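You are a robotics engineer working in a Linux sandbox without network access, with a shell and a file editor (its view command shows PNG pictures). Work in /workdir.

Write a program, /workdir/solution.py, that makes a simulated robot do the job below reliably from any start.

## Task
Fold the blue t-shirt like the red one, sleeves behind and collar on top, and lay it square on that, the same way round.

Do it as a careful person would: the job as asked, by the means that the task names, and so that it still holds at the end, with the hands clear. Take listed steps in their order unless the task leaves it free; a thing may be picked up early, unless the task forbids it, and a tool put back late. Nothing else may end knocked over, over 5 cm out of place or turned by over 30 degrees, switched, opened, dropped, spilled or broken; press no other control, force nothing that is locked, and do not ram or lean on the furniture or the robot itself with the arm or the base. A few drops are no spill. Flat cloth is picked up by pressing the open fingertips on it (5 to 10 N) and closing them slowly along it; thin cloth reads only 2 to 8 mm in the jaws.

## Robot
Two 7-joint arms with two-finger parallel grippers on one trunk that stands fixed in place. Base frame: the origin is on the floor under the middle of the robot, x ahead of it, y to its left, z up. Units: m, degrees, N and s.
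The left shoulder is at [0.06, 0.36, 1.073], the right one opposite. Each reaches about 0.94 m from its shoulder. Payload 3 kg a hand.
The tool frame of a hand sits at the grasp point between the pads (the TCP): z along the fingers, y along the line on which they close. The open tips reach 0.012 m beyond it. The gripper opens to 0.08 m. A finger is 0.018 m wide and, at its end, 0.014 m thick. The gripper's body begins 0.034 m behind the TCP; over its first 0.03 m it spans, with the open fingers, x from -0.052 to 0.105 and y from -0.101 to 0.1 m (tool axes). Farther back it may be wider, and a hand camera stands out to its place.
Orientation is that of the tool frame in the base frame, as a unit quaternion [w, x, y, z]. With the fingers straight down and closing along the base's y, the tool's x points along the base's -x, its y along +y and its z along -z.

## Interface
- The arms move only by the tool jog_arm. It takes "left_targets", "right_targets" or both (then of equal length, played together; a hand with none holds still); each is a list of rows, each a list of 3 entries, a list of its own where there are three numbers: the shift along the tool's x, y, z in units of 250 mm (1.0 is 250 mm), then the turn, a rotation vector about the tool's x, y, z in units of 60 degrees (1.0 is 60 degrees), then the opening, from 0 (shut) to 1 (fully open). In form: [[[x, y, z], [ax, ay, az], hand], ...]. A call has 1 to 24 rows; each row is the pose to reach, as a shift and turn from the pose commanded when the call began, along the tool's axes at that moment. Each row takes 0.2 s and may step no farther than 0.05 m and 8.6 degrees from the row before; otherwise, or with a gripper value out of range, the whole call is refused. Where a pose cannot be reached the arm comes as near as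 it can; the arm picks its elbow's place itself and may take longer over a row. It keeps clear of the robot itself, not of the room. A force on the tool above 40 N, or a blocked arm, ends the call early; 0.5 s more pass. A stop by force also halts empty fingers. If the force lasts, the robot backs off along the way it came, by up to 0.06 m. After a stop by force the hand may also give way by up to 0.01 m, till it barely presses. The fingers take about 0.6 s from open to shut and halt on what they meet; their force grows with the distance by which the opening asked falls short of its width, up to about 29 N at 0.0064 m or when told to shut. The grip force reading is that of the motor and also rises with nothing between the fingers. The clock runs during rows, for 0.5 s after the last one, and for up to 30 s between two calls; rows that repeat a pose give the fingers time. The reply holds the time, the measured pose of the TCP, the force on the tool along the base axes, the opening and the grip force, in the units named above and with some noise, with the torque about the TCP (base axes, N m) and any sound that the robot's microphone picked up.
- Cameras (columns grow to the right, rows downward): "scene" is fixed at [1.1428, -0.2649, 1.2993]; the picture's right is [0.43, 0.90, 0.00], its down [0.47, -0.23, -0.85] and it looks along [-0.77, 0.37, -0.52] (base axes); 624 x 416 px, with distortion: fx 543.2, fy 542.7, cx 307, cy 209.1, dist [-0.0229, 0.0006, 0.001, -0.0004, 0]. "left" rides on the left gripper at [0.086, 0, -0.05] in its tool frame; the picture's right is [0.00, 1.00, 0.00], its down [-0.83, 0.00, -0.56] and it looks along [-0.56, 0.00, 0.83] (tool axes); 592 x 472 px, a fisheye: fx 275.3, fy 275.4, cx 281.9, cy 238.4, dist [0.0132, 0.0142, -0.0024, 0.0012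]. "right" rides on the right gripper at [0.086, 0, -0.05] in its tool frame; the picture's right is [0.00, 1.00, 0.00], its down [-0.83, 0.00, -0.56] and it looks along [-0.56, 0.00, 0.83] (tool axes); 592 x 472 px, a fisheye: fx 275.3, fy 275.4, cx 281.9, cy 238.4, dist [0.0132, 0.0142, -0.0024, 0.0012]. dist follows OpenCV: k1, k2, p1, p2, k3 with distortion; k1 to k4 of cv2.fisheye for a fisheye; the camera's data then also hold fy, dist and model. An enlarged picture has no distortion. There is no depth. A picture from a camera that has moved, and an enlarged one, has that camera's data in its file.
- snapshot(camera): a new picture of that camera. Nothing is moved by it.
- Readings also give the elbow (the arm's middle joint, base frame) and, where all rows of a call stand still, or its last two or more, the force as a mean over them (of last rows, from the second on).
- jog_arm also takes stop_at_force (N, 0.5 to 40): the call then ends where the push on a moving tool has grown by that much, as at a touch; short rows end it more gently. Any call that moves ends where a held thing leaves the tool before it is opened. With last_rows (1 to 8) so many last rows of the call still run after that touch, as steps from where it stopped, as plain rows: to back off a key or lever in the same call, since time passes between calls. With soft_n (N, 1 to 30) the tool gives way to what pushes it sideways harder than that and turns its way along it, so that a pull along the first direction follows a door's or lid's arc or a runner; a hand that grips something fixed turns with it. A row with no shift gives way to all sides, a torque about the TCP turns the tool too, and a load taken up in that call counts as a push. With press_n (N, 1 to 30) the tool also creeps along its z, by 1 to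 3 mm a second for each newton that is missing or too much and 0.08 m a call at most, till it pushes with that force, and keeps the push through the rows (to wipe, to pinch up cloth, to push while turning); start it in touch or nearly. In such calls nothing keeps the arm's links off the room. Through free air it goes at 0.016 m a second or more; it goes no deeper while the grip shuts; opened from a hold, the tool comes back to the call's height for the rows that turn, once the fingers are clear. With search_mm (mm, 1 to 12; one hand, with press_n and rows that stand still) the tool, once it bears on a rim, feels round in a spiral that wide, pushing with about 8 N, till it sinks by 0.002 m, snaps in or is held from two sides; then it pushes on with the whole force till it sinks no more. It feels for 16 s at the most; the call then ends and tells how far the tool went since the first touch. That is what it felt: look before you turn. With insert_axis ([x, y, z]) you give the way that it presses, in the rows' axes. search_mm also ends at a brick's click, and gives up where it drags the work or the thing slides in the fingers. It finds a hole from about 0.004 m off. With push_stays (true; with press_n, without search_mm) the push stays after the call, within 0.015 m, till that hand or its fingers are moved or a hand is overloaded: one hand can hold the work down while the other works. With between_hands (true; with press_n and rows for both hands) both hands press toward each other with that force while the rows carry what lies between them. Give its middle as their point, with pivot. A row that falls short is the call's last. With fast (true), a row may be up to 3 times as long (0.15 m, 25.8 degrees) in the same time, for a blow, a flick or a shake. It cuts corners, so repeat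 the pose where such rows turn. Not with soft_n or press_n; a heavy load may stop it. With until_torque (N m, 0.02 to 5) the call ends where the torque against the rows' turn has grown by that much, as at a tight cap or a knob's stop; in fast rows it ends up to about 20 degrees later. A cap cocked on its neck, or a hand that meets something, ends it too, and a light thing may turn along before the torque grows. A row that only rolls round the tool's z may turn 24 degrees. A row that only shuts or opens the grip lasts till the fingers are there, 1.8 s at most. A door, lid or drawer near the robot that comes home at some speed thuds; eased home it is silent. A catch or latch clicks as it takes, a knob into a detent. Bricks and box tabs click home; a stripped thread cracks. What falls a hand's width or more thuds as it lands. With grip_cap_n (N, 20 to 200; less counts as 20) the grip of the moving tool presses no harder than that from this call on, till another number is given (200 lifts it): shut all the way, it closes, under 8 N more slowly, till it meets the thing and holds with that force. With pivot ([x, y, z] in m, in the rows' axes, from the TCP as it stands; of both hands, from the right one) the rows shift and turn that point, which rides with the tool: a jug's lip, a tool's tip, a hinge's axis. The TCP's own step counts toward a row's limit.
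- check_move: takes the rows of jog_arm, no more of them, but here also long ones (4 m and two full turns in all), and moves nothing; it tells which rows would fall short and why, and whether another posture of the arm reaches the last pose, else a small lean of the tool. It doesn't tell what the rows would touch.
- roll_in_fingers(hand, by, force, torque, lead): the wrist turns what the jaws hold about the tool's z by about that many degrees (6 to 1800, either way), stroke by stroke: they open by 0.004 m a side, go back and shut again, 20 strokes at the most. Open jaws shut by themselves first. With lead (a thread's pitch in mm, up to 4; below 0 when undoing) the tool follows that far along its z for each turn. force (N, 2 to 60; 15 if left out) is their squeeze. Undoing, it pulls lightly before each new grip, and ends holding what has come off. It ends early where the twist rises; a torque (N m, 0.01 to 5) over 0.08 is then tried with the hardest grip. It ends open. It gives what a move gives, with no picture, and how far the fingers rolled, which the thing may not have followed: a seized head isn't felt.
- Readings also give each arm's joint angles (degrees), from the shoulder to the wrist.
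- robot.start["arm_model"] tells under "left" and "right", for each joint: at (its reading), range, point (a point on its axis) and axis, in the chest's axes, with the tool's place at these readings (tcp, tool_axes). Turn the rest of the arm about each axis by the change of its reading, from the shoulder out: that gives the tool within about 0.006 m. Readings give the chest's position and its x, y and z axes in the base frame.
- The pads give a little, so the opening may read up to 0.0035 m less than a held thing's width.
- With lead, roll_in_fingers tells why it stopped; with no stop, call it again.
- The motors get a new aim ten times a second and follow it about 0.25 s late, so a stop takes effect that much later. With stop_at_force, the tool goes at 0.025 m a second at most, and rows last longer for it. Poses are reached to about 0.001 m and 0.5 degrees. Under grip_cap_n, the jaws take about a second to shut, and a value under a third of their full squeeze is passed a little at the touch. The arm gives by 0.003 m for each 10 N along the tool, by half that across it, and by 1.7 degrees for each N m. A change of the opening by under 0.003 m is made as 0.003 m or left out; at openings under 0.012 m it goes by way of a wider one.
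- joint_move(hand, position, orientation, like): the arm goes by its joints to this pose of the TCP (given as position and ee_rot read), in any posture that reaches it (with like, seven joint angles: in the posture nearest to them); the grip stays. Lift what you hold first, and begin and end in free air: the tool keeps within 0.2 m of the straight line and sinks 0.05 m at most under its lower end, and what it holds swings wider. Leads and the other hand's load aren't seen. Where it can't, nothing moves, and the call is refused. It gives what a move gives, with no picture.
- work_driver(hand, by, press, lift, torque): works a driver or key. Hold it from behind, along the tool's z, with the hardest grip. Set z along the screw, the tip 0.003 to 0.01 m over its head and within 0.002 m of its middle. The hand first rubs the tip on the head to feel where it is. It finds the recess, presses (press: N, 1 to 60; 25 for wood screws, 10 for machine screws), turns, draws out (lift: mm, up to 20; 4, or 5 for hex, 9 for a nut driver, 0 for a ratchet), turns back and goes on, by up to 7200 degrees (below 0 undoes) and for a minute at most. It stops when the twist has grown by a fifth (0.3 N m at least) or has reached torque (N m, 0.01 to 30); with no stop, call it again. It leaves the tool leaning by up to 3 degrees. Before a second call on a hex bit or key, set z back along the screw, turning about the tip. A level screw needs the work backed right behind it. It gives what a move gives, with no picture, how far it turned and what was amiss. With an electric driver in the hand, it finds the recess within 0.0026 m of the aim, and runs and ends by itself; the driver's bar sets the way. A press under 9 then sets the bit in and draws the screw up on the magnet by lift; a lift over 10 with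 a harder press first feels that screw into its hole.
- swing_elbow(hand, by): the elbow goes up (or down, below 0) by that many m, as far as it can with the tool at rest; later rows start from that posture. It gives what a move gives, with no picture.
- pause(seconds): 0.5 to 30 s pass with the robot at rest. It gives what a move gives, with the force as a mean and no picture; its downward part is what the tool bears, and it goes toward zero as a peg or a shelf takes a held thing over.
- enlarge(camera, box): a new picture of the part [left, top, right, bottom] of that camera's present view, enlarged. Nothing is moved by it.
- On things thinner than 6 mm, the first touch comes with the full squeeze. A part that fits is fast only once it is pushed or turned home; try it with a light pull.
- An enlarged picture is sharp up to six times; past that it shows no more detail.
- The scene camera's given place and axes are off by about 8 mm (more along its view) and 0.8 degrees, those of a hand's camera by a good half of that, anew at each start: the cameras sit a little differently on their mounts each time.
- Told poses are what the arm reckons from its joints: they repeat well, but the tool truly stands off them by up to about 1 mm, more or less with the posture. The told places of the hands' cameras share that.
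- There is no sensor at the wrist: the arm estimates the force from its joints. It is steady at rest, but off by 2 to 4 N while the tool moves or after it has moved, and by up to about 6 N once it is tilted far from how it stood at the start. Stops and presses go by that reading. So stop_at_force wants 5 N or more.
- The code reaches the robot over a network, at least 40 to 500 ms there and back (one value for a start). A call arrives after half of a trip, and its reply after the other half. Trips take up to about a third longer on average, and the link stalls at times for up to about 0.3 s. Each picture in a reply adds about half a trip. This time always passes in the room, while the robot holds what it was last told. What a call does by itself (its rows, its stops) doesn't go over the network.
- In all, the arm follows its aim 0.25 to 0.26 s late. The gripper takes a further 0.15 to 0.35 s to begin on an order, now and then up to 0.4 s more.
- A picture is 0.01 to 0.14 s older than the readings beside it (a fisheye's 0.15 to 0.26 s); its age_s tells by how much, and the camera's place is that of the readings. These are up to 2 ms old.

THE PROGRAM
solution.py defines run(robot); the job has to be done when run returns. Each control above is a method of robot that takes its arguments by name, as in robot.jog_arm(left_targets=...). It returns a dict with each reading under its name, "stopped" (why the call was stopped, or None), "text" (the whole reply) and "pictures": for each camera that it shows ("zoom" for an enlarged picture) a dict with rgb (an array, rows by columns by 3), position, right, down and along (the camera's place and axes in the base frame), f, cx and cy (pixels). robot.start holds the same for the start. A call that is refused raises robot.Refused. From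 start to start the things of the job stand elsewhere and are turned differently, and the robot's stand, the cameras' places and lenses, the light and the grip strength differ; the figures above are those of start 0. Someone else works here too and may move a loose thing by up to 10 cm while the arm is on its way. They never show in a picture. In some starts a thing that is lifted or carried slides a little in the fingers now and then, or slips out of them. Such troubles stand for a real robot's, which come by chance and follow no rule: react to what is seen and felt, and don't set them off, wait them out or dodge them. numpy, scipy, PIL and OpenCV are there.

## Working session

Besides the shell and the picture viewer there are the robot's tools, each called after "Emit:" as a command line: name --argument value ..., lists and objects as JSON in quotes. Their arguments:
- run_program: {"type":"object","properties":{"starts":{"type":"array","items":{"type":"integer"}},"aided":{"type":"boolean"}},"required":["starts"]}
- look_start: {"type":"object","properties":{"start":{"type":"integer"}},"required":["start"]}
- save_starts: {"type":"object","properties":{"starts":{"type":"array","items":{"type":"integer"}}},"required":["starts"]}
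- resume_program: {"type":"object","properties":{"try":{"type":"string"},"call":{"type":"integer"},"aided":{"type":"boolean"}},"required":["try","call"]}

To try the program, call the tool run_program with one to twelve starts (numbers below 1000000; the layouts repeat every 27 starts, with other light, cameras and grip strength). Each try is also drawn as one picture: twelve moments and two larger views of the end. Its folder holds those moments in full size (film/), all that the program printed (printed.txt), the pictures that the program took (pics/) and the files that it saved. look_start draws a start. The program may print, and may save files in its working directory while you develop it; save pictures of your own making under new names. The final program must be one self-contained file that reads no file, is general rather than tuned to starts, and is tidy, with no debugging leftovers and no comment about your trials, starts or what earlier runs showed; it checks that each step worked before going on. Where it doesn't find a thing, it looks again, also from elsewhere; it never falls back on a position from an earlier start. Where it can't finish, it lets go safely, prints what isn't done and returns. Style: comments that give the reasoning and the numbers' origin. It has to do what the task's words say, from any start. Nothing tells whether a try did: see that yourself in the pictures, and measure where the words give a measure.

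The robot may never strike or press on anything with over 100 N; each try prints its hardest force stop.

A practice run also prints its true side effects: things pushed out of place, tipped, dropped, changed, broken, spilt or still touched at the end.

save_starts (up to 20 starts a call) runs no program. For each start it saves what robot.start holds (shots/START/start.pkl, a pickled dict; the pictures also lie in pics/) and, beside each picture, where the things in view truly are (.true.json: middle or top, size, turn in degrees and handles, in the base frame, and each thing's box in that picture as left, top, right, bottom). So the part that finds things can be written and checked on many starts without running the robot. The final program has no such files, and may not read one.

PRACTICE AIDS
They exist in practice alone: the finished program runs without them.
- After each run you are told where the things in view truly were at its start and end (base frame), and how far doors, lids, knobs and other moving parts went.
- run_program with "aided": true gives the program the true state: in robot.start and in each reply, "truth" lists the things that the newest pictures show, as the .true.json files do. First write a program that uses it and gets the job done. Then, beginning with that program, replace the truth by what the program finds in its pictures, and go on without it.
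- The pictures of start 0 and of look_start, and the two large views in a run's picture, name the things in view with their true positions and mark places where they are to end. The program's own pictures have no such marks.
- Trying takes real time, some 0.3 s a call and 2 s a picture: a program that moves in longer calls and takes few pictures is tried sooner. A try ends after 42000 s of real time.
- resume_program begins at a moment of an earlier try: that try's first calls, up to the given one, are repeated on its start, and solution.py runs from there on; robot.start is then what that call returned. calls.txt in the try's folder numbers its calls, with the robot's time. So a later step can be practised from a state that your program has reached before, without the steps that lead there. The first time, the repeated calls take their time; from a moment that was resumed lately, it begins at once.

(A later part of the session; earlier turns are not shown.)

View /workdir/tmp/or0.jpg

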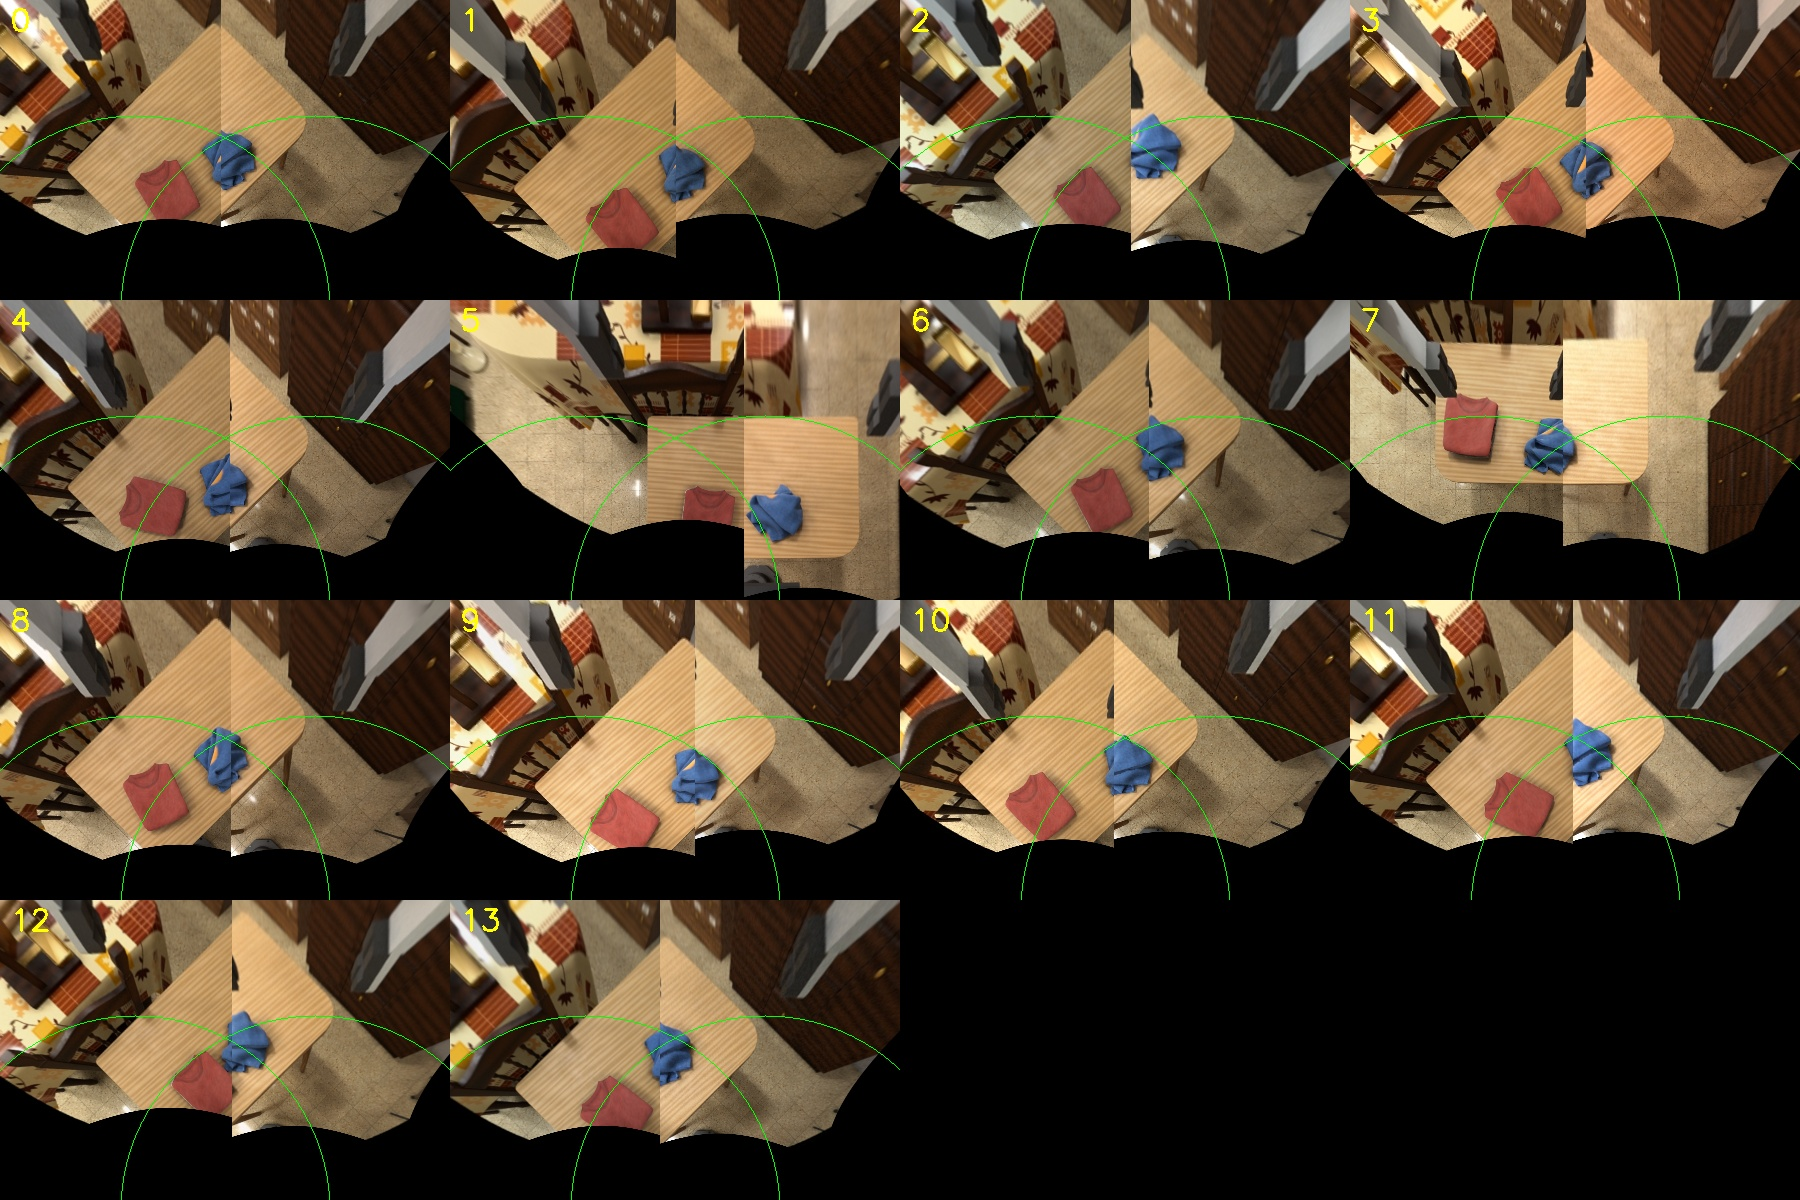

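View /workdir/tmp/or1.jpg

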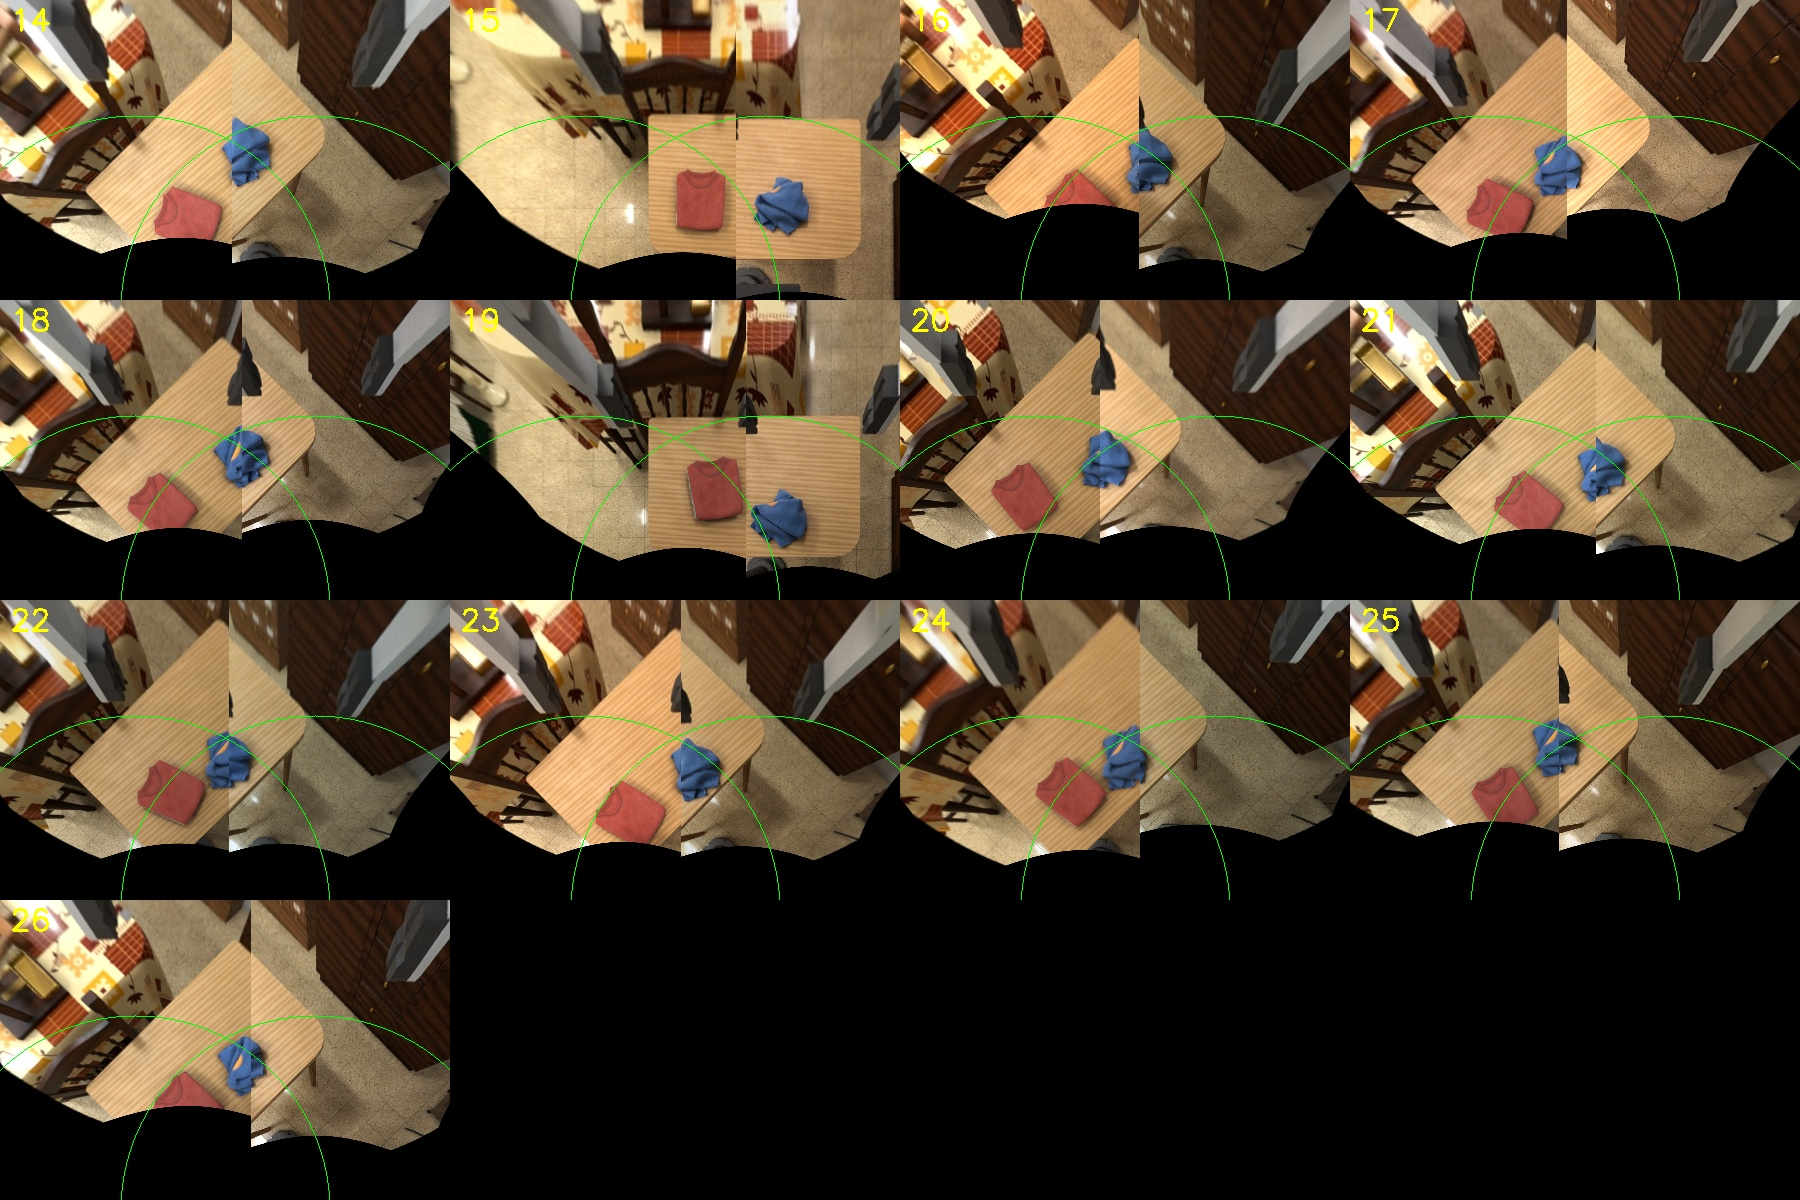

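```bash
cd /workdir; cat > base.py <<'E'
import numpy as np, cv2, time, os, pickle
from scipy.spatial.transform import Rotation as Rot, Slerp
SIDES=('left','right')
def quat2R(q): return Rot.from_quat([q[1],q[2],q[3],q[0]]).as_matrix()
def R2quat(R):
    q=Rot.from_matrix(R).as_quat(); return [float(q[3]),float(q[0]),float(q[1]),float(q[2])]
DOWN=np.diag([-1.,1,-1])
def orient(yaw=0., lean=0., roll=0.):
    """fingers down; heading yaw (deg); tips leaned toward the heading by lean"""
    return (Rot.from_euler('z',yaw,degrees=True)*Rot.from_euler('y',-lean,degrees=True)*Rot.from_euler('x',roll,degrees=True)).as_matrix()@DOWN
class Bot:
    def __init__(s, robot):
        s.r=robot; s.last=robot.start; s.grip={h:(1.0 if s.last[h+'_width']>0.07 else 0.0 if s.last[h+'_width']<0.02 else s.last[h+'_width']/0.08) for h in SIDES}
        s.t0=time.time(); s.n=0
    def pos(s,h): return np.array(s.last[h+'_position'])
    def rot(s,h): return quat2R(s.last[h+'_ee_rot'])
    def log(s,tag):
        L=s.last
        print(f"[{time.time()-s.t0:6.1f}] t={L['t']} {tag} stop={L['stopped']}", *[f"{h[0]}:{L[h+'_position']} F{L[h+'_force']} w{L[h+'_width']} g{L[h+'_gripper_force']}" for h in SIDES],flush=True)
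    def rows(s, paths, **kw):
        """paths: hand -> list of (p,R,grip), absolute"""
        n=len(next(iter(paths.values())))
        for i in range(0,n,24):
            a={}
            for h,path in paths.items():
                p0,R0=s.pos(h),s.rot(h)
                a[h+'_targets']=[[ (R0.T@(p-p0)/0.25).tolist(), (Rot.from_matrix(R0.T@R).as_rotvec(degrees=True)/60).tolist(), float(g)] for p,R,g in path[i:i+24]]
                s.grip[h]=path[min(i+23,n-1)][2]
            s.last=s.r.jog_arm(**a,**kw)
            if s.last['stopped']: break
        return s.last
    def move(s, step=0.04, turn=7.5, tag='', **kw):
        goals={h:kw.pop(h) for h in SIDES if h in kw}
        n=1; G={}
        for h,g in goals.items():
            p=np.array(g[0],float) if g[0] is not None else s.pos(h)
            R=g[1] if len(g)>1 and g[1] is not None else s.rot(h)
            w=g[2] if len(g)>2 else s.grip[h]
            G[h]=(p,R,w)
            n=max(n,int(np.ceil(np.linalg.norm(p-s.pos(h))/step)),int(np.ceil(np.degrees(Rot.from_matrix(s.rot(h).T@R).magnitude())/turn)))
        paths={}
        for h,(p,R,w) in G.items():
            p0,R0=s.pos(h),s.rot(h); rv=Rot.from_matrix(R0.T@R).as_rotvec()
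            paths[h]=[(p0+(p-p0)*k/n,R0@Rot.from_rotvec(rv*k/n).as_matrix(),w) for k in range(1,n+1)]
        s.rows(paths,**kw); s.log('move '+tag); return s.last
    def snap(s,c):
        r=s.r.snapshot(camera=c); s.last_snap=r
        if 'truth' in r: print('   truth',[t for t in r['truth'] if 'blue' in t['name']] if isinstance(r['truth'],list) else r['truth'])
        return r['pictures'][c]
E
cat > solution.py <<'E'
import sys, os
print(os.getcwd(), os.listdir('.'), os.path.exists('/workdir/base.py'))
sys.path.insert(0,'/workdir')
from base import *
def run(robot):
    b=Bot(robot)
    print(robot.start.get('truth'))
    b.move(left=([0.5,0.35,1.15],orient(0,0)),right=([0.66,-0.02,1.0],orient(30,0)))
    print(b.last['text'], list(b.last['pictures']), list(b.last))
    b.snap('right'); b.log('snap'); b.snap('scene'); b.log('snap')
    b.move(right=([0.66,-0.02,0.80],))
    b.move(right=([0.66,-0.02,0.72],),stop_at_force=6,step=0.01)
    print(b.last['text'])
    p,R=b.pos('right'),b.rot('right')
    b.rows({'right':[(p,R,g) for g in np.linspace(0.9,0,8)]+[(p,R,0)]*2},press_n=7); b.log('pinch')
    print(b.last['text'])
    b.move(right=([0.66,-0.02,0.95],))
    b.snap('scene');b.snap('left');b.snap('right')
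    b.move(right=([0.6,-0.05,1.3],))
    b.snap('scene');b.snap('left');b.snap('right')
    b.move(left=([0.5,0.30,1.05],orient(-75,40)))
    b.snap('left'); b.log('end')
E
```

```text
(no output)
```

Emit:
run_program --starts '[0]' --aided true

```text
start 0: the program ran to its end; ended at 21 s after 16 calls; force stops 0; side effects: child tee is still touched; picture: runs/004_start0/film.png
truly, at the start (base frame, m): blue t-shirt middle [0.666, -0.018, 0.752], its own corners (two of the hem, then the upper outer ends) [[0.659, -0.073, 0.733], [0.663, -0.012, 0.732], [0.736, -0.023, 0.731], [0.545, 0.006, 0.732]], the middle of its top edge [0.661, 0.039, 0.732], 22% lying open; folded red t-shirt middle [0.528, 0.227, 0.761], turned -61.0 degrees; folded white t-shirt middle [0.534, 0.229, 0.74], turned -62.0 degrees
truly, at the end (base frame, m): blue t-shirt middle [0.608, -0.049, 1.265], its own corners (two of the hem, then the upper outer ends) [[0.578, -0.071, 1.259], [0.611, -0.045, 1.259], [0.689, -0.05, 1.152], [0.525, -0.069, 1.21]], the middle of its top edge [0.615, -0.02, 1.237], 14% lying open; folded red t-shirt middle [0.528, 0.227, 0.761], turned -61.0 degrees; folded white t-shirt middle [0.534, 0.229, 0.74], turned -62.0 degrees
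orners': [[0.615, -0.102, 0.886], [0.733, -0.077, 0.859], [0.734, 0.053, 0.85], [0.592, 0.013, 0.897]], 'top_z': 0.969, 'own_corners': [[0.638, -0.041, 0.905], [0.671, -0.015, 0.905], [0.749, -0.02, 0.798], [0.585, -0.039, 0.855]], 'lies_open': 0.14, 'neck': [0.675, 0.01, 0.883]}]
   truth [{'name': 'blue t-shirt', 'centre': [0.668, -0.019, 0.911], 'corners': [[0.615, -0.102, 0.887], [0.733, -0.077, 0.859], [0.734, 0.053, 0.85], [0.592, 0.013, 0.897]], 'top_z': 0.969, 'own_corners': [[0.638, -0.041, 0.905], [0.671, -0.015, 0.905], [0.749, -0.02, 0.798], [0.585, -0.039, 0.855]], 'lies_open': 0.14, 'neck': [0.675, 0.01, 0.883]}]
[ 384.5] t=17.4 move  stop=None l:[0.5013, 0.3481, 1.1498] F[1.0, -0.1, -0.4] w0.0799 g0.0 r:[0.5989, -0.0499, 1.2992] F[-1.1, 0.2, -2.2] w0.0156 g27.4
   truth [{'name': 'blue t-shirt', 'centre': [0.607, -0.049, 1.265], 'corners': [[0.555, -0.133, 1.242], [0.672, -0.109, 1.214], [0.675, 0.021, 1.203], [0.532, -0.017, 1.252]], 'top_z': 1.324, 'own_corners': [[0.578, -0.071, 1.26], [0.611, -0.045, 1.259], [0.691, -0.054, 1.153], [0.524, -0.068, 1.21]], 'lies_open': 0.14, 'neck': [0.615, -0.02, 1.237]}]
   truth [{'name': 'blue t-shirt', 'centre': [0.607, -0.049, 1.265], 'corners': [[0.555, -0.133, 1.241], [0.673, -0.107, 1.213], [0.672, 0.024, 1.204], [0.532, -0.018, 1.251]], 'top_z': 1.324, 'own_corners': [[0.578, -0.071, 1.26], [0.611, -0.045, 1.259], [0.688, -0.048, 1.151], [0.525, -0.069, 1.21]], 'lies_open': 0.14, 'neck': [0.615, -0.02, 1.237]}]
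   truth [{'name': 'blue t-shirt', 'centre': [0.608, -0.049, 1.265], 'corners': [[0.555, -0.132, 1.241], [0.672, -0.108, 1.213], [0.674, 0.022, 1.203], [0.532, -0.018, 1.251]], 'top_z': 1.323, 'own_corners': [[0.578, -0.071, 1.259], [0.611, -0.045, 1.259], [0.69, -0.051, 1.152], [0.525, -0.069, 1.209]], 'lies_open': 0.14, 'neck': [0.615, -0.02, 1.237]}]
[ 487.6] t=21.2 move  stop=None l:[0.4999, 0.2995, 1.0501] F[1.3, 0.8, -2.1] w0.0799 g0.1 r:[0.599, -0.05, 1.2993] F[-1.3, 0.4, -0.3] w0.0156 g28.1
   truth [{'name': 'blue t-shirt', 'centre': [0.608, -0.049, 1.265], 'corners': [[0.555, -0.132, 1.24], [0.672, -0.107, 1.213], [0.674, 0.023, 1.203], [0.532, -0.018, 1.251]], 'top_z': 1.324, 'own_corners': [[0.578, -0.071, 1.26], [0.611, -0.045, 1.259], [0.689, -0.05, 1.152], [0.526, -0.07, 1.209]], 'lies_open': 0.14, 'neck': [0.615, -0.02, 1.237]}]
[ 492.3] t=21.2 end stop=None l:[0.4999, 0.2995, 1.0501] F[1.3, 0.8, -2.1] w0.0799 g0.1 r:[0.599, -0.05, 1.2993] F[-1.3, 0.4, -0.3] w0.0156 g28.1
```

```bash
cd /workdir; ls runs/004_start0 runs/004_start0/*/; cat runs/004_start0/calls.txt; cut -c1-330 runs/004_start0/printed.txt | grep -v '^   truth' | head -90
```

```text
runs/004_start0:
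calls.txt
film
film.png
pics
printed.txt
solution.py

runs/004_start0/film/:
00_0s.png
01_0s.png
02_3s.png
03_3s.png
04_12s.png
05_12s.png
06_14s.png
07_14s.png
08_18s.png
09_18s.png
10_21s.png
11_21s.png

runs/004_start0/pics/:
000_left.json
000_left.png
000_right.json
000_right.png
000_scene.json
000_scene.png
002_right.json
002_right.png
003_scene.json
003_scene.png
009_scene.json
009_scene.png
010_left.json
010_left.png
011_right.json
011_right.png
013_scene.json
013_scene.png
014_left.json
014_left.png
015_right.json
015_right.png
017_left.json
017_left.png
1 2.4 s jog_arm
2 2.5 s snapshot
3 2.8 s snapshot
4 4.8 s jog_arm
5 7.5 s jog_arm
6 11.7 s jog_arm
7 14.1 s jog_arm
8 14.2 s snapshot
9 14.5 s snapshot
10 14.7 s snapshot
11 17.4 s jog_arm
12 17.6 s snapshot
13 17.8 s snapshot
14 18.0 s snapshot
15 21.2 s jog_arm
16 21.3 s snapshot
/workdir/runs/004_start0 ['.link', 'solution.py', 'printed.txt', 'pics'] True
[{'name': 'blue t-shirt', 'centre': [0.666, -0.018, 0.752], 'corners': [[0.621, -0.121, 0.745], [0.748, -0.066, 0.746], [0.696, 0.089, 0.74], [0.538, -0.003, 0.735]], 'top_z': 0.795, 'own_corners': [[0.659, -0.073, 0.733], [0.663, -0.012, 0.732], [0.736, -0.023, 0.731], [0.545, 0.006, 0.732]], 'lies_open': 0.22, 'neck': [0.661, 
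[   1.4] t=2.4 move  stop=None l:[0.501, 0.3483, 1.1499] F[0.1, 0.9, 0.6] w0.0799 g0.1 r:[0.6592, -0.0204, 1.0008] F[0.3, 0.1, -0.9] w0.0799 g0.0
t: 2.4
left_position: [0.501, 0.3483, 1.1499]
left_ee_rot: [0.0, 0.0, 1.0, 0.0]
left_force: [0.1, 0.9, 0.6]
left_ft_torque: [-0.12, 0.1, -0.07]
left_width: 0.0799
left_gripper_force: 0.1
left_joint angles: [2.8, -21.2, -1.1, 129.2, -0.4, 72.0, 1.9]
left_elbow: [0.0229, 0.3629, 1.3969]
right_position: [0.6592, -0.0204, 1.0008]
right_ee_rot: [-0.001, -0.259, 0.966, -0.001]
right_force: [0.3, 0.1, -0.9]
right_ft_torque: [0.1, 0.18, -0.02]
right_width: 0.0799
right_gripper_force: 0.0
right_joint angles: [19.1, 29.0, 12.8, 89.0, -6.9, 63.0, 3.5]
right_elbow: [0.2649, -0.27, 1.3109]
left joints allow a turn about the tool's z of: [260.0, -120.0]
right joints allow a turn about the tool's z of: [120.0, -230.0]
chest position: [-0.0, 0.0, 1.073]
chest axes: [[1.0, 0.0, 0.0001], [0.0, 1.0, 0.0], [-0.0001, 0.0, 1.0]] [] ['stopped', 'text', 't', 'left_position', 'left_ee_rot', 'left_force', 'left_ft_torque', 'left_width', 'left_gripper_force', 'left_joint angles', 'left_elbow', 'right_position', 'right_ee_rot', 'right_force', 'right_ft_torque', 'right_width', 'right_grippe
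[   2.4] t=2.4 snap stop=None l:[0.501, 0.3483, 1.1499] F[0.1, 0.9, 0.6] w0.0799 g0.1 r:[0.6592, -0.0204, 1.0008] F[0.3, 0.1, -0.9] w0.0799 g0.0
[   3.1] t=2.4 snap stop=None l:[0.501, 0.3483, 1.1499] F[0.1, 0.9, 0.6] w0.0799 g0.1 r:[0.6592, -0.0204, 1.0008] F[0.3, 0.1, -0.9] w0.0799 g0.0
[   6.2] t=4.8 move  stop=None l:[0.5012, 0.3481, 1.1499] F[-0.9, -0.3, -0.4] w0.0799 g0.1 r:[0.6603, -0.0193, 0.7995] F[0.0, -0.8, -1.7] w0.0799 g0.2
[  61.3] t=7.5 move  stop=stopped in row 5 (right hand): the force on the tool changed by as much as was asked; the commanded pose now lies on the row's line, as far along as the tool got l:[0.501, 0.3482, 1.1499] F[-0.8, 0.0, 1.1] w0.0799 g0.1 r:[0.6612, -0.0197, 0.7598] F[-1.3, 0.6, 1.8] w0.0799 g0.0
t: 7.5
left_position: [0.501, 0.3482, 1.1499]
left_ee_rot: [0.0, 0.0, 1.0, 0.0]
left_force: [-0.8, 0.0, 1.1]
left_ft_torque: [0.0, -0.21, 0.19]
left_width: 0.0799
left_gripper_force: 0.1
left_joint angles: [2.8, -21.2, -1.1, 129.2, -0.4, 72.0, 1.9]
left_elbow: [0.0229, 0.3629, 1.3969]
right_position: [0.6612, -0.0197, 0.7598]
right_ee_rot: [-0.002, -0.259, 0.966, -0.001]
right_force: [-1.3, 0.6, 1.8]
right_ft_torque: [-0.05, -0.18, -0.03]
right_width: 0.0799
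right_gripper_force: 0.0
right_joint angles: [21.5, 50.8, 9.2, 90.1, -11.1, 40.1, 5.9]
right_elbow: [0.3311, -0.2387, 1.2091]
right joints allow a turn about the tool's z of: [140.0, -240.0]
chest position: [-0.0, 0.0, 1.073]
chest axes: [[1.0, 0.0, 0.0001], [0.0, 1.0, 0.0], [-0.0001, 0.0, 1.0]]
stopped in row 5 (right hand): the force on the tool changed by as much as was asked; the commanded pose now lies on the row's line, as far along as the tool got
[ 201.7] t=11.7 pinch stop=None l:[0.5009, 0.3482, 1.15] F[-0.6, 0.1, 1.0] w0.0799 g0.1 r:[0.6615, -0.0197, 0.7584] F[-1.0, -0.2, 7.0] w0.0163 g28.9
t: 11.7
left_position: [0.5009, 0.3482, 1.15]
left_ee_rot: [0.0, 0.0, 1.0, 0.0]
left_force: [-0.6, 0.1, 1.0]
left_mean force: [-0.62, -0.01, 1.03]
left_ft_torque: [0.0, -0.2, 0.19]
left_width: 0.0799
left_gripper_force: 0.1
left_joint angles: [2.8, -21.2, -1.1, 129.2, -0.4, 72.0, 1.9]
left_elbow: [0.0229, 0.3629, 1.3969]
right_position: [0.6615, -0.0197, 0.7584]
right_ee_rot: [0.001, -0.259, 0.966, 0.001]
right_force: [-1.0, -0.2, 7.0]
right_mean force: [-1.38, -0.19, 6.73]
right_ft_torque: [0.08, 0.05, -0.05]
right_width: 0.0163
right_gripper_force: 28.9
right_joint angles: [21.4, 51.0, 9.2, 90.2, -11.0, 39.6, 5.8]
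right_elbow: [0.3311, -0.2387, 1.2091]
right joints allow a turn about the tool's z of: [140.0, -240.0]
chest position: [-0.0001, 0.0, 1.073]
chest axes: [[1.0, 0.0, 0.0002], [0.0, 1.0, 0.0], [-0.0002, 0.0, 1.0]]
[ 287.7] t=14.1 move  stop=None l:[0.5011, 0.3482, 1.1499] F[-0.8, 0.0, 0.7] w0.0799 g0.0 r:[0.6595, -0.0193, 0.9452] F[-0.4, -0.4, 0.2] w0.0156 g27.9
[ 384.5] t=17.4 move  stop=None l:[0.5013, 0.3481, 1.1498] F[1.0, -0.1, -0.4] w0.0799 g0.0 r:[0.5989, -0.0499, 1.2992] F[-1.1, 0.2, -2.2] w0.0156 g27.4
[ 487.6] t=21.2 move  stop=None l:[0.4999, 0.2995, 1.0501] F[1.3, 0.8, -2.1] w0.0799 g0.1 r:[0.599, -0.05, 1.2993] F[-1.3, 0.4, -0.3] w0.0156 g28.1
[ 492.3] t=21.2 end stop=None l:[0.4999, 0.2995, 1.0501] F[1.3, 0.8, -2.1] w0.0799 g0.1 r:[0.599, -0.05, 1.2993] F[-1.3, 0.4, -0.3] w0.0156 g28.1
```

View /workdir/runs/004_start0/film.png

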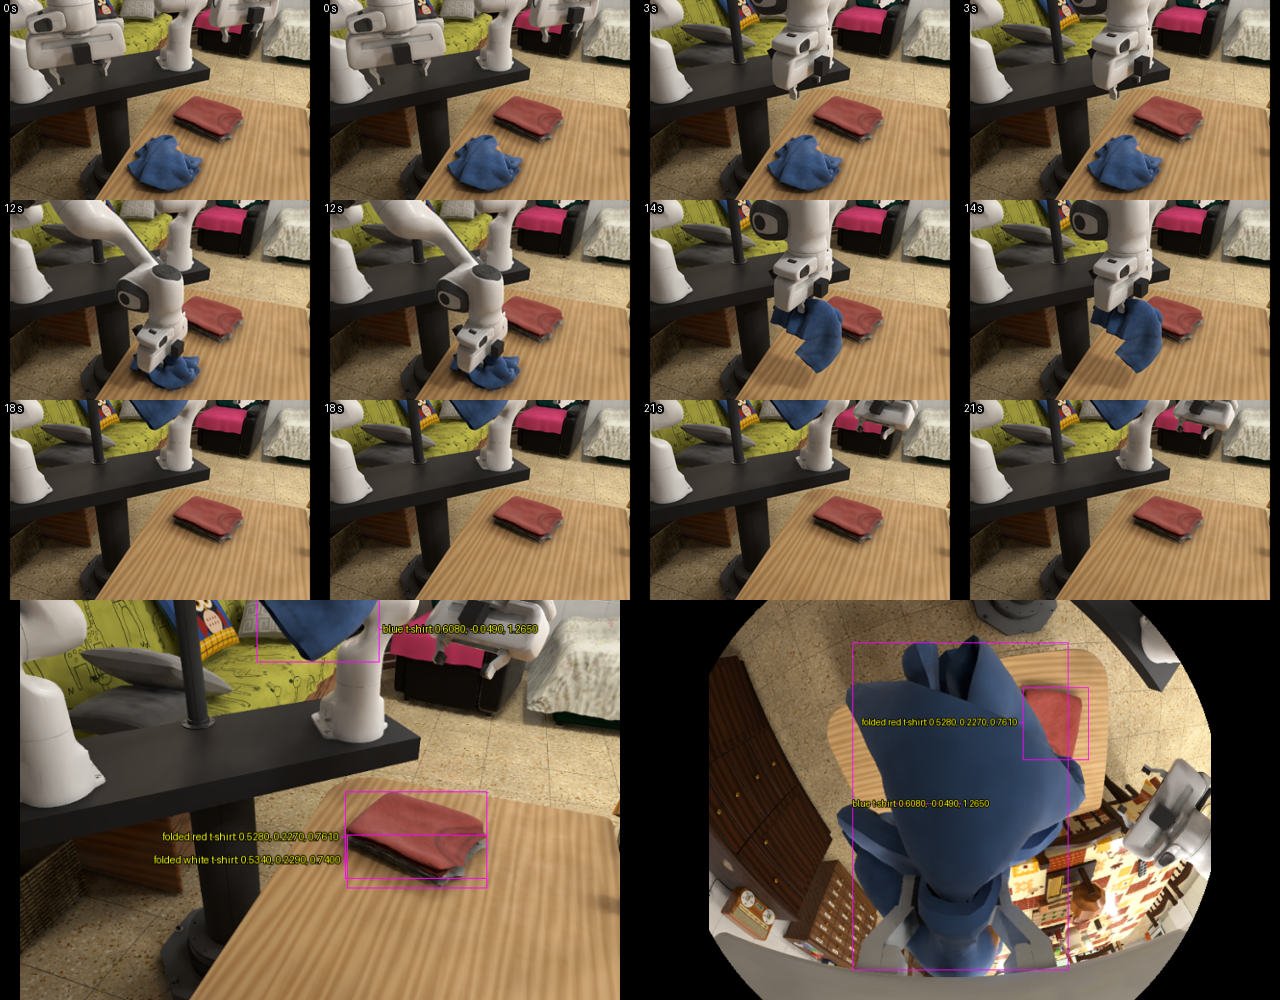

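```bash
cd /workdir; python3 -c "
import cv2,numpy as np
d='runs/004_start0/pics/'
ims=[cv2.imread(d+n) for n in ['002_right.png','010_left.png','011_right.png','014_left.png','015_right.png','017_left.png']]
cv2.imwrite('tmp/a.jpg',np.vstack([np.hstack(ims[:3]),np.hstack(ims[3:])]))
"; cat runs/004_start0/pics/002_right.json; ps aux --sort=-%cpu | head
```

```text
{"position": [0.5852, -0.0627, 1.0519], "right": [-0.4993, 0.8664, -0.0002], "down": [0.7176, 0.4136, 0.5603], "along": [0.4855, 0.2796, -0.8283], "f": 275.3, "cx": 281.9, "cy": 238.4, "fy": 275.4, "dist": [0.0132, 0.0142, -0.0024, 0.0012], "model": "fisheye", "age_s": 0.2}USER       PID %CPU %MEM    VSZ   RSS TTY      STAT START   TIME COMMAND
root         1  0.3  0.3  64608 12792 ?        S<Ll 22:05   0:03 /process_api --firecracker-init --addr 0.0.0.0:2024 --max-ws-buffer-size 32768 --block-local-connections --log-vsock-port 5002 --control-vsock-port 5001 --listen-vsock-port 2024 --tcp-readiness-only --auth-required
root      1348  0.1  0.0      0     0 ?        I    22:22   0:00 [kdamond.0]
root        25  0.0  0.0      0     0 ?        I    22:05   0:00 [kworker/1:0-mm_percpu_wq]
root        11  0.0  0.0      0     0 ?        I    22:05   0:00 [kworker/0:1-mm_percpu_wq]
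root        15  0.0  0.0      0     0 ?        I    22:05   0:00 [rcu_preempt]
root        35  0.0  0.0      0     0 ?        I    22:05   0:00 [kworker/u8:1-events_unbound]
root        41  0.0  0.0      0     0 ?        S    22:05   0:00 [kcompactd0]
root        12  0.0  0.0      0     0 ?        I    22:05   0:00 [kworker/u8:0-ext4-rsv-conversion]
```

View /workdir/tmp/a.jpg

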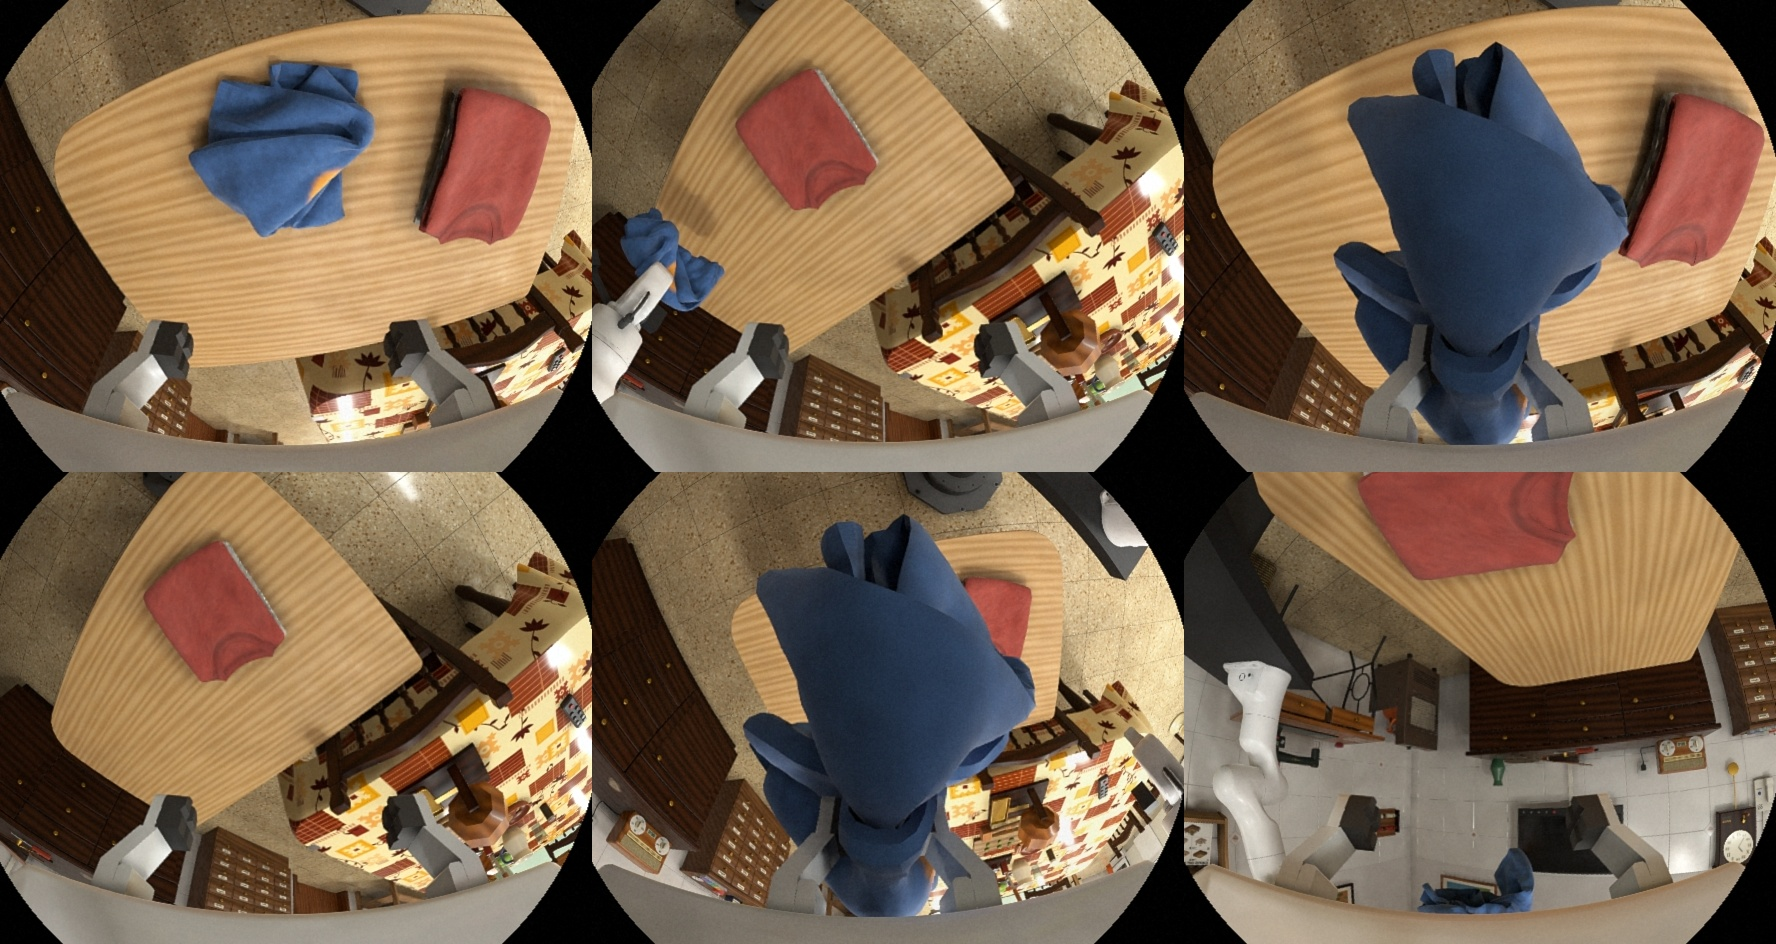

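```bash
cd /workdir; cat > solution.py <<'E'
import sys, os
sys.path.insert(0,'/workdir')
from base import *
def run(robot):
    b=Bot(robot)
    b.move(left=([0.45,0.45,1.15],orient(0,0)),right=([0.63,-0.02,1.0],orient(0,-30)))
    b.snap('right')
    r=robot.enlarge(camera='right',box=[150,110,420,370]); print({k:(v if k!='rgb' else v.shape) for k,v in r['pictures']['zoom'].items()})
    b.move(right=([0.52,-0.02,0.86],orient(0,5)))
    b.snap('right')
    b.move(right=([0.66,-0.13,0.86],orient(90,5)))
    b.snap('right')
    b.move(right=([0.5,-0.3,1.1],orient(0,0)))
    b.move(left=([0.66,0.10,0.86],orient(-90,5)))
    b.snap('left')
    r=robot.enlarge(camera='scene',box=[230,270,410,410]); print({k:(v if k!='rgb' else v.shape) for k,v in r['pictures']['zoom'].items()})
    b.move(left=([0.55,0.22,0.95],orient(0,-30)))
    b.snap('left')
    print(robot.check_move(left_targets=[[[-1.6,0,0],[0,0,0],1]])['text'])
    print(robot.check_move(left_targets=[[[-0.6,0,0],[0,0.5,0],1]]))
E
```

```text
(no output)
```

Emit:
run_program --starts '[0]'

```text
start 0: the program ran to its end; ended at 22 s after 15 calls; force stops 0; side effects: none; picture: runs/005_start0/film.png
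truly, at the start (base frame, m): blue t-shirt middle [0.666, -0.018, 0.752], its own corners (two of the hem, then the upper outer ends) [[0.659, -0.073, 0.733], [0.663, -0.012, 0.732], [0.736, -0.023, 0.731], [0.545, 0.006, 0.732]], the middle of its top edge [0.661, 0.039, 0.732], 22% lying open; folded red t-shirt middle [0.528, 0.227, 0.761], turned -61.0 degrees; folded white t-shirt middle [0.534, 0.229, 0.74], turned -62.0 degrees
truly, at the end (base frame, m): blue t-shirt middle [0.666, -0.018, 0.752], its own corners (two of the hem, then the upper outer ends) [[0.659, -0.073, 0.733], [0.663, -0.012, 0.732], [0.736, -0.023, 0.731], [0.545, 0.006, 0.732]], the middle of its top edge [0.661, 0.039, 0.732], 22% lying open; folded red t-shirt middle [0.528, 0.227, 0.761], turned -61.0 degrees; folded white t-shirt middle [0.534, 0.229, 0.74], turned -62.0 degrees
[   1.7] t=3.0 move  stop=None l:[0.4501, 0.4501, 1.1495] F[0.2, 0.1, -0.1] w0.0799 g0.1 r:[0.6296, -0.0204, 0.9996] F[-1.5, 1.4, -2.1] w0.0799 g0.0
{'position': array([ 0.581 , -0.0198,  1.0864]), 'right': array([-7.0e-04,  1.0e+00,  1.1e-03]), 'down': array([9.972e-01, 5.000e-04, 7.420e-02]), 'along': array([ 0.0742,  0.0012, -0.9972]), 'f': 512.5, 'cx': 287.7, 'cy': 291.7, 'age_s': 0.189, 'rgb': (592, 592, 3)}
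[   4.9] t=5.9 move  stop=None l:[0.45, 0.4501, 1.1496] F[0.2, 1.0, -0.2] w0.0799 g0.1 r:[0.5207, -0.0196, 0.8601] F[-0.5, 0.9, -1.4] w0.0799 g0.1
[   8.1] t=9.3 move  stop=None l:[0.4499, 0.4503, 1.1495] F[-0.1, 0.5, -1.1] w0.0799 g0.2 r:[0.6599, -0.1292, 0.8608] F[-1.0, 0.0, -1.1] w0.0799 g0.1
[  10.9] t=12.9 move  stop=None l:[0.4502, 0.4499, 1.1495] F[0.8, 1.4, -1.7] w0.0799 g0.0 r:[0.4983, -0.3003, 1.0995] F[-1.6, 0.2, -1.2] w0.0799 g0.1
[  13.3] t=16.9 move  stop=None l:[0.6613, 0.1014, 0.861] F[0.8, 0.8, -1.5] w0.0799 g0.0 r:[0.4987, -0.2993, 1.0991] F[0.2, 1.1, -0.6] w0.0799 g0.0
{'position': array([ 1.1428, -0.2649,  1.2993]), 'right': array([0.4322, 0.9018, 0.    ]), 'down': array([ 0.4719, -0.2262, -0.8521]), 'along': array([-0.7684,  0.3683, -0.5233]), 'f': 1597.2, 'cx': 273.4, 'cy': -179.3, 'age_s': 0.041, 'rgb': (414, 624, 3)}
[  17.5] t=21.4 move  stop=None l:[0.5497, 0.2193, 0.9488] F[1.8, 0.6, -1.9] w0.0799 g0.2 r:[0.4987, -0.2994, 1.099] F[-1.8, 0.3, 0.2] w0.0799 g0.1
left hand would fall short: row 1 (row 1: the arm is stretched; short by 0.18 m and 0.0 degrees; no clear posture reaches the last pose from here)
{'stopped': None, 'text': 'left hand would fall short: row 1 (row 1: the arm is stretched; short by 0.031 m and 6.0 degrees; no clear posture reaches the last pose from here; it does with the tool turned by [0.0, -30.0, 0.0] degrees about the base axes)', 'left hand would fall short': 'row 1 (row 1: the arm is stretched; short by 0.031 m and 6.0 degrees; no clear posture reaches the last pose from here; it does with the tool turned by [0.0, -30.0, 0.0] degrees about the base axes)', 'pictures': {}}
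```

```bash
cd /workdir; cat > mont.py <<'E'
import cv2,numpy as np,sys,glob,os
def mont(files,out,cols=3,w=592,h=472):
    ims=[]
    for f in files:
        a=cv2.imread(f) if isinstance(f,str) else f
        s=min(w/a.shape[1],h/a.shape[0]); a=cv2.resize(a,None,fx=s,fy=s,interpolation=cv2.INTER_AREA if s<1 else cv2.INTER_CUBIC)
        c=np.zeros((h,w,3),'u1'); c[:a.shape[0],:a.shape[1]]=a[:h,:w]
        if isinstance(f,str): cv2.putText(c,f.split('/')[1][:12]+' '+os.path.basename(f)[:-4],(4,14),0,0.45,(0,255,255),1)
        ims.append(c)
    while len(ims)%cols: ims.append(ims[0]*0)
    cv2.imwrite(out,np.vstack([np.hstack(ims[i:i+cols]) for i in range(0,len(ims),cols)]),[cv2.IMWRITE_JPEG_QUALITY,90])
if __name__=='__main__':
    cols,w,h=map(int,sys.argv[1:4])
    mont(sys.argv[4:],'tmp/a.jpg',cols,w,h)
E
ls runs/005_start0/pics/*.png; python3 mont.py 3 660 560 $(ls runs/005_start0/pics/*.png | tail -6)
```

```text
runs/005_start0/pics/000_left.png
runs/005_start0/pics/000_right.png
runs/005_start0/pics/000_scene.png
runs/005_start0/pics/002_right.png
runs/005_start0/pics/003_zoom.png
runs/005_start0/pics/006_right.png
runs/005_start0/pics/008_right.png
runs/005_start0/pics/012_left.png
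runs/005_start0/pics/013_zoom.png
runs/005_start0/pics/016_left.png
```

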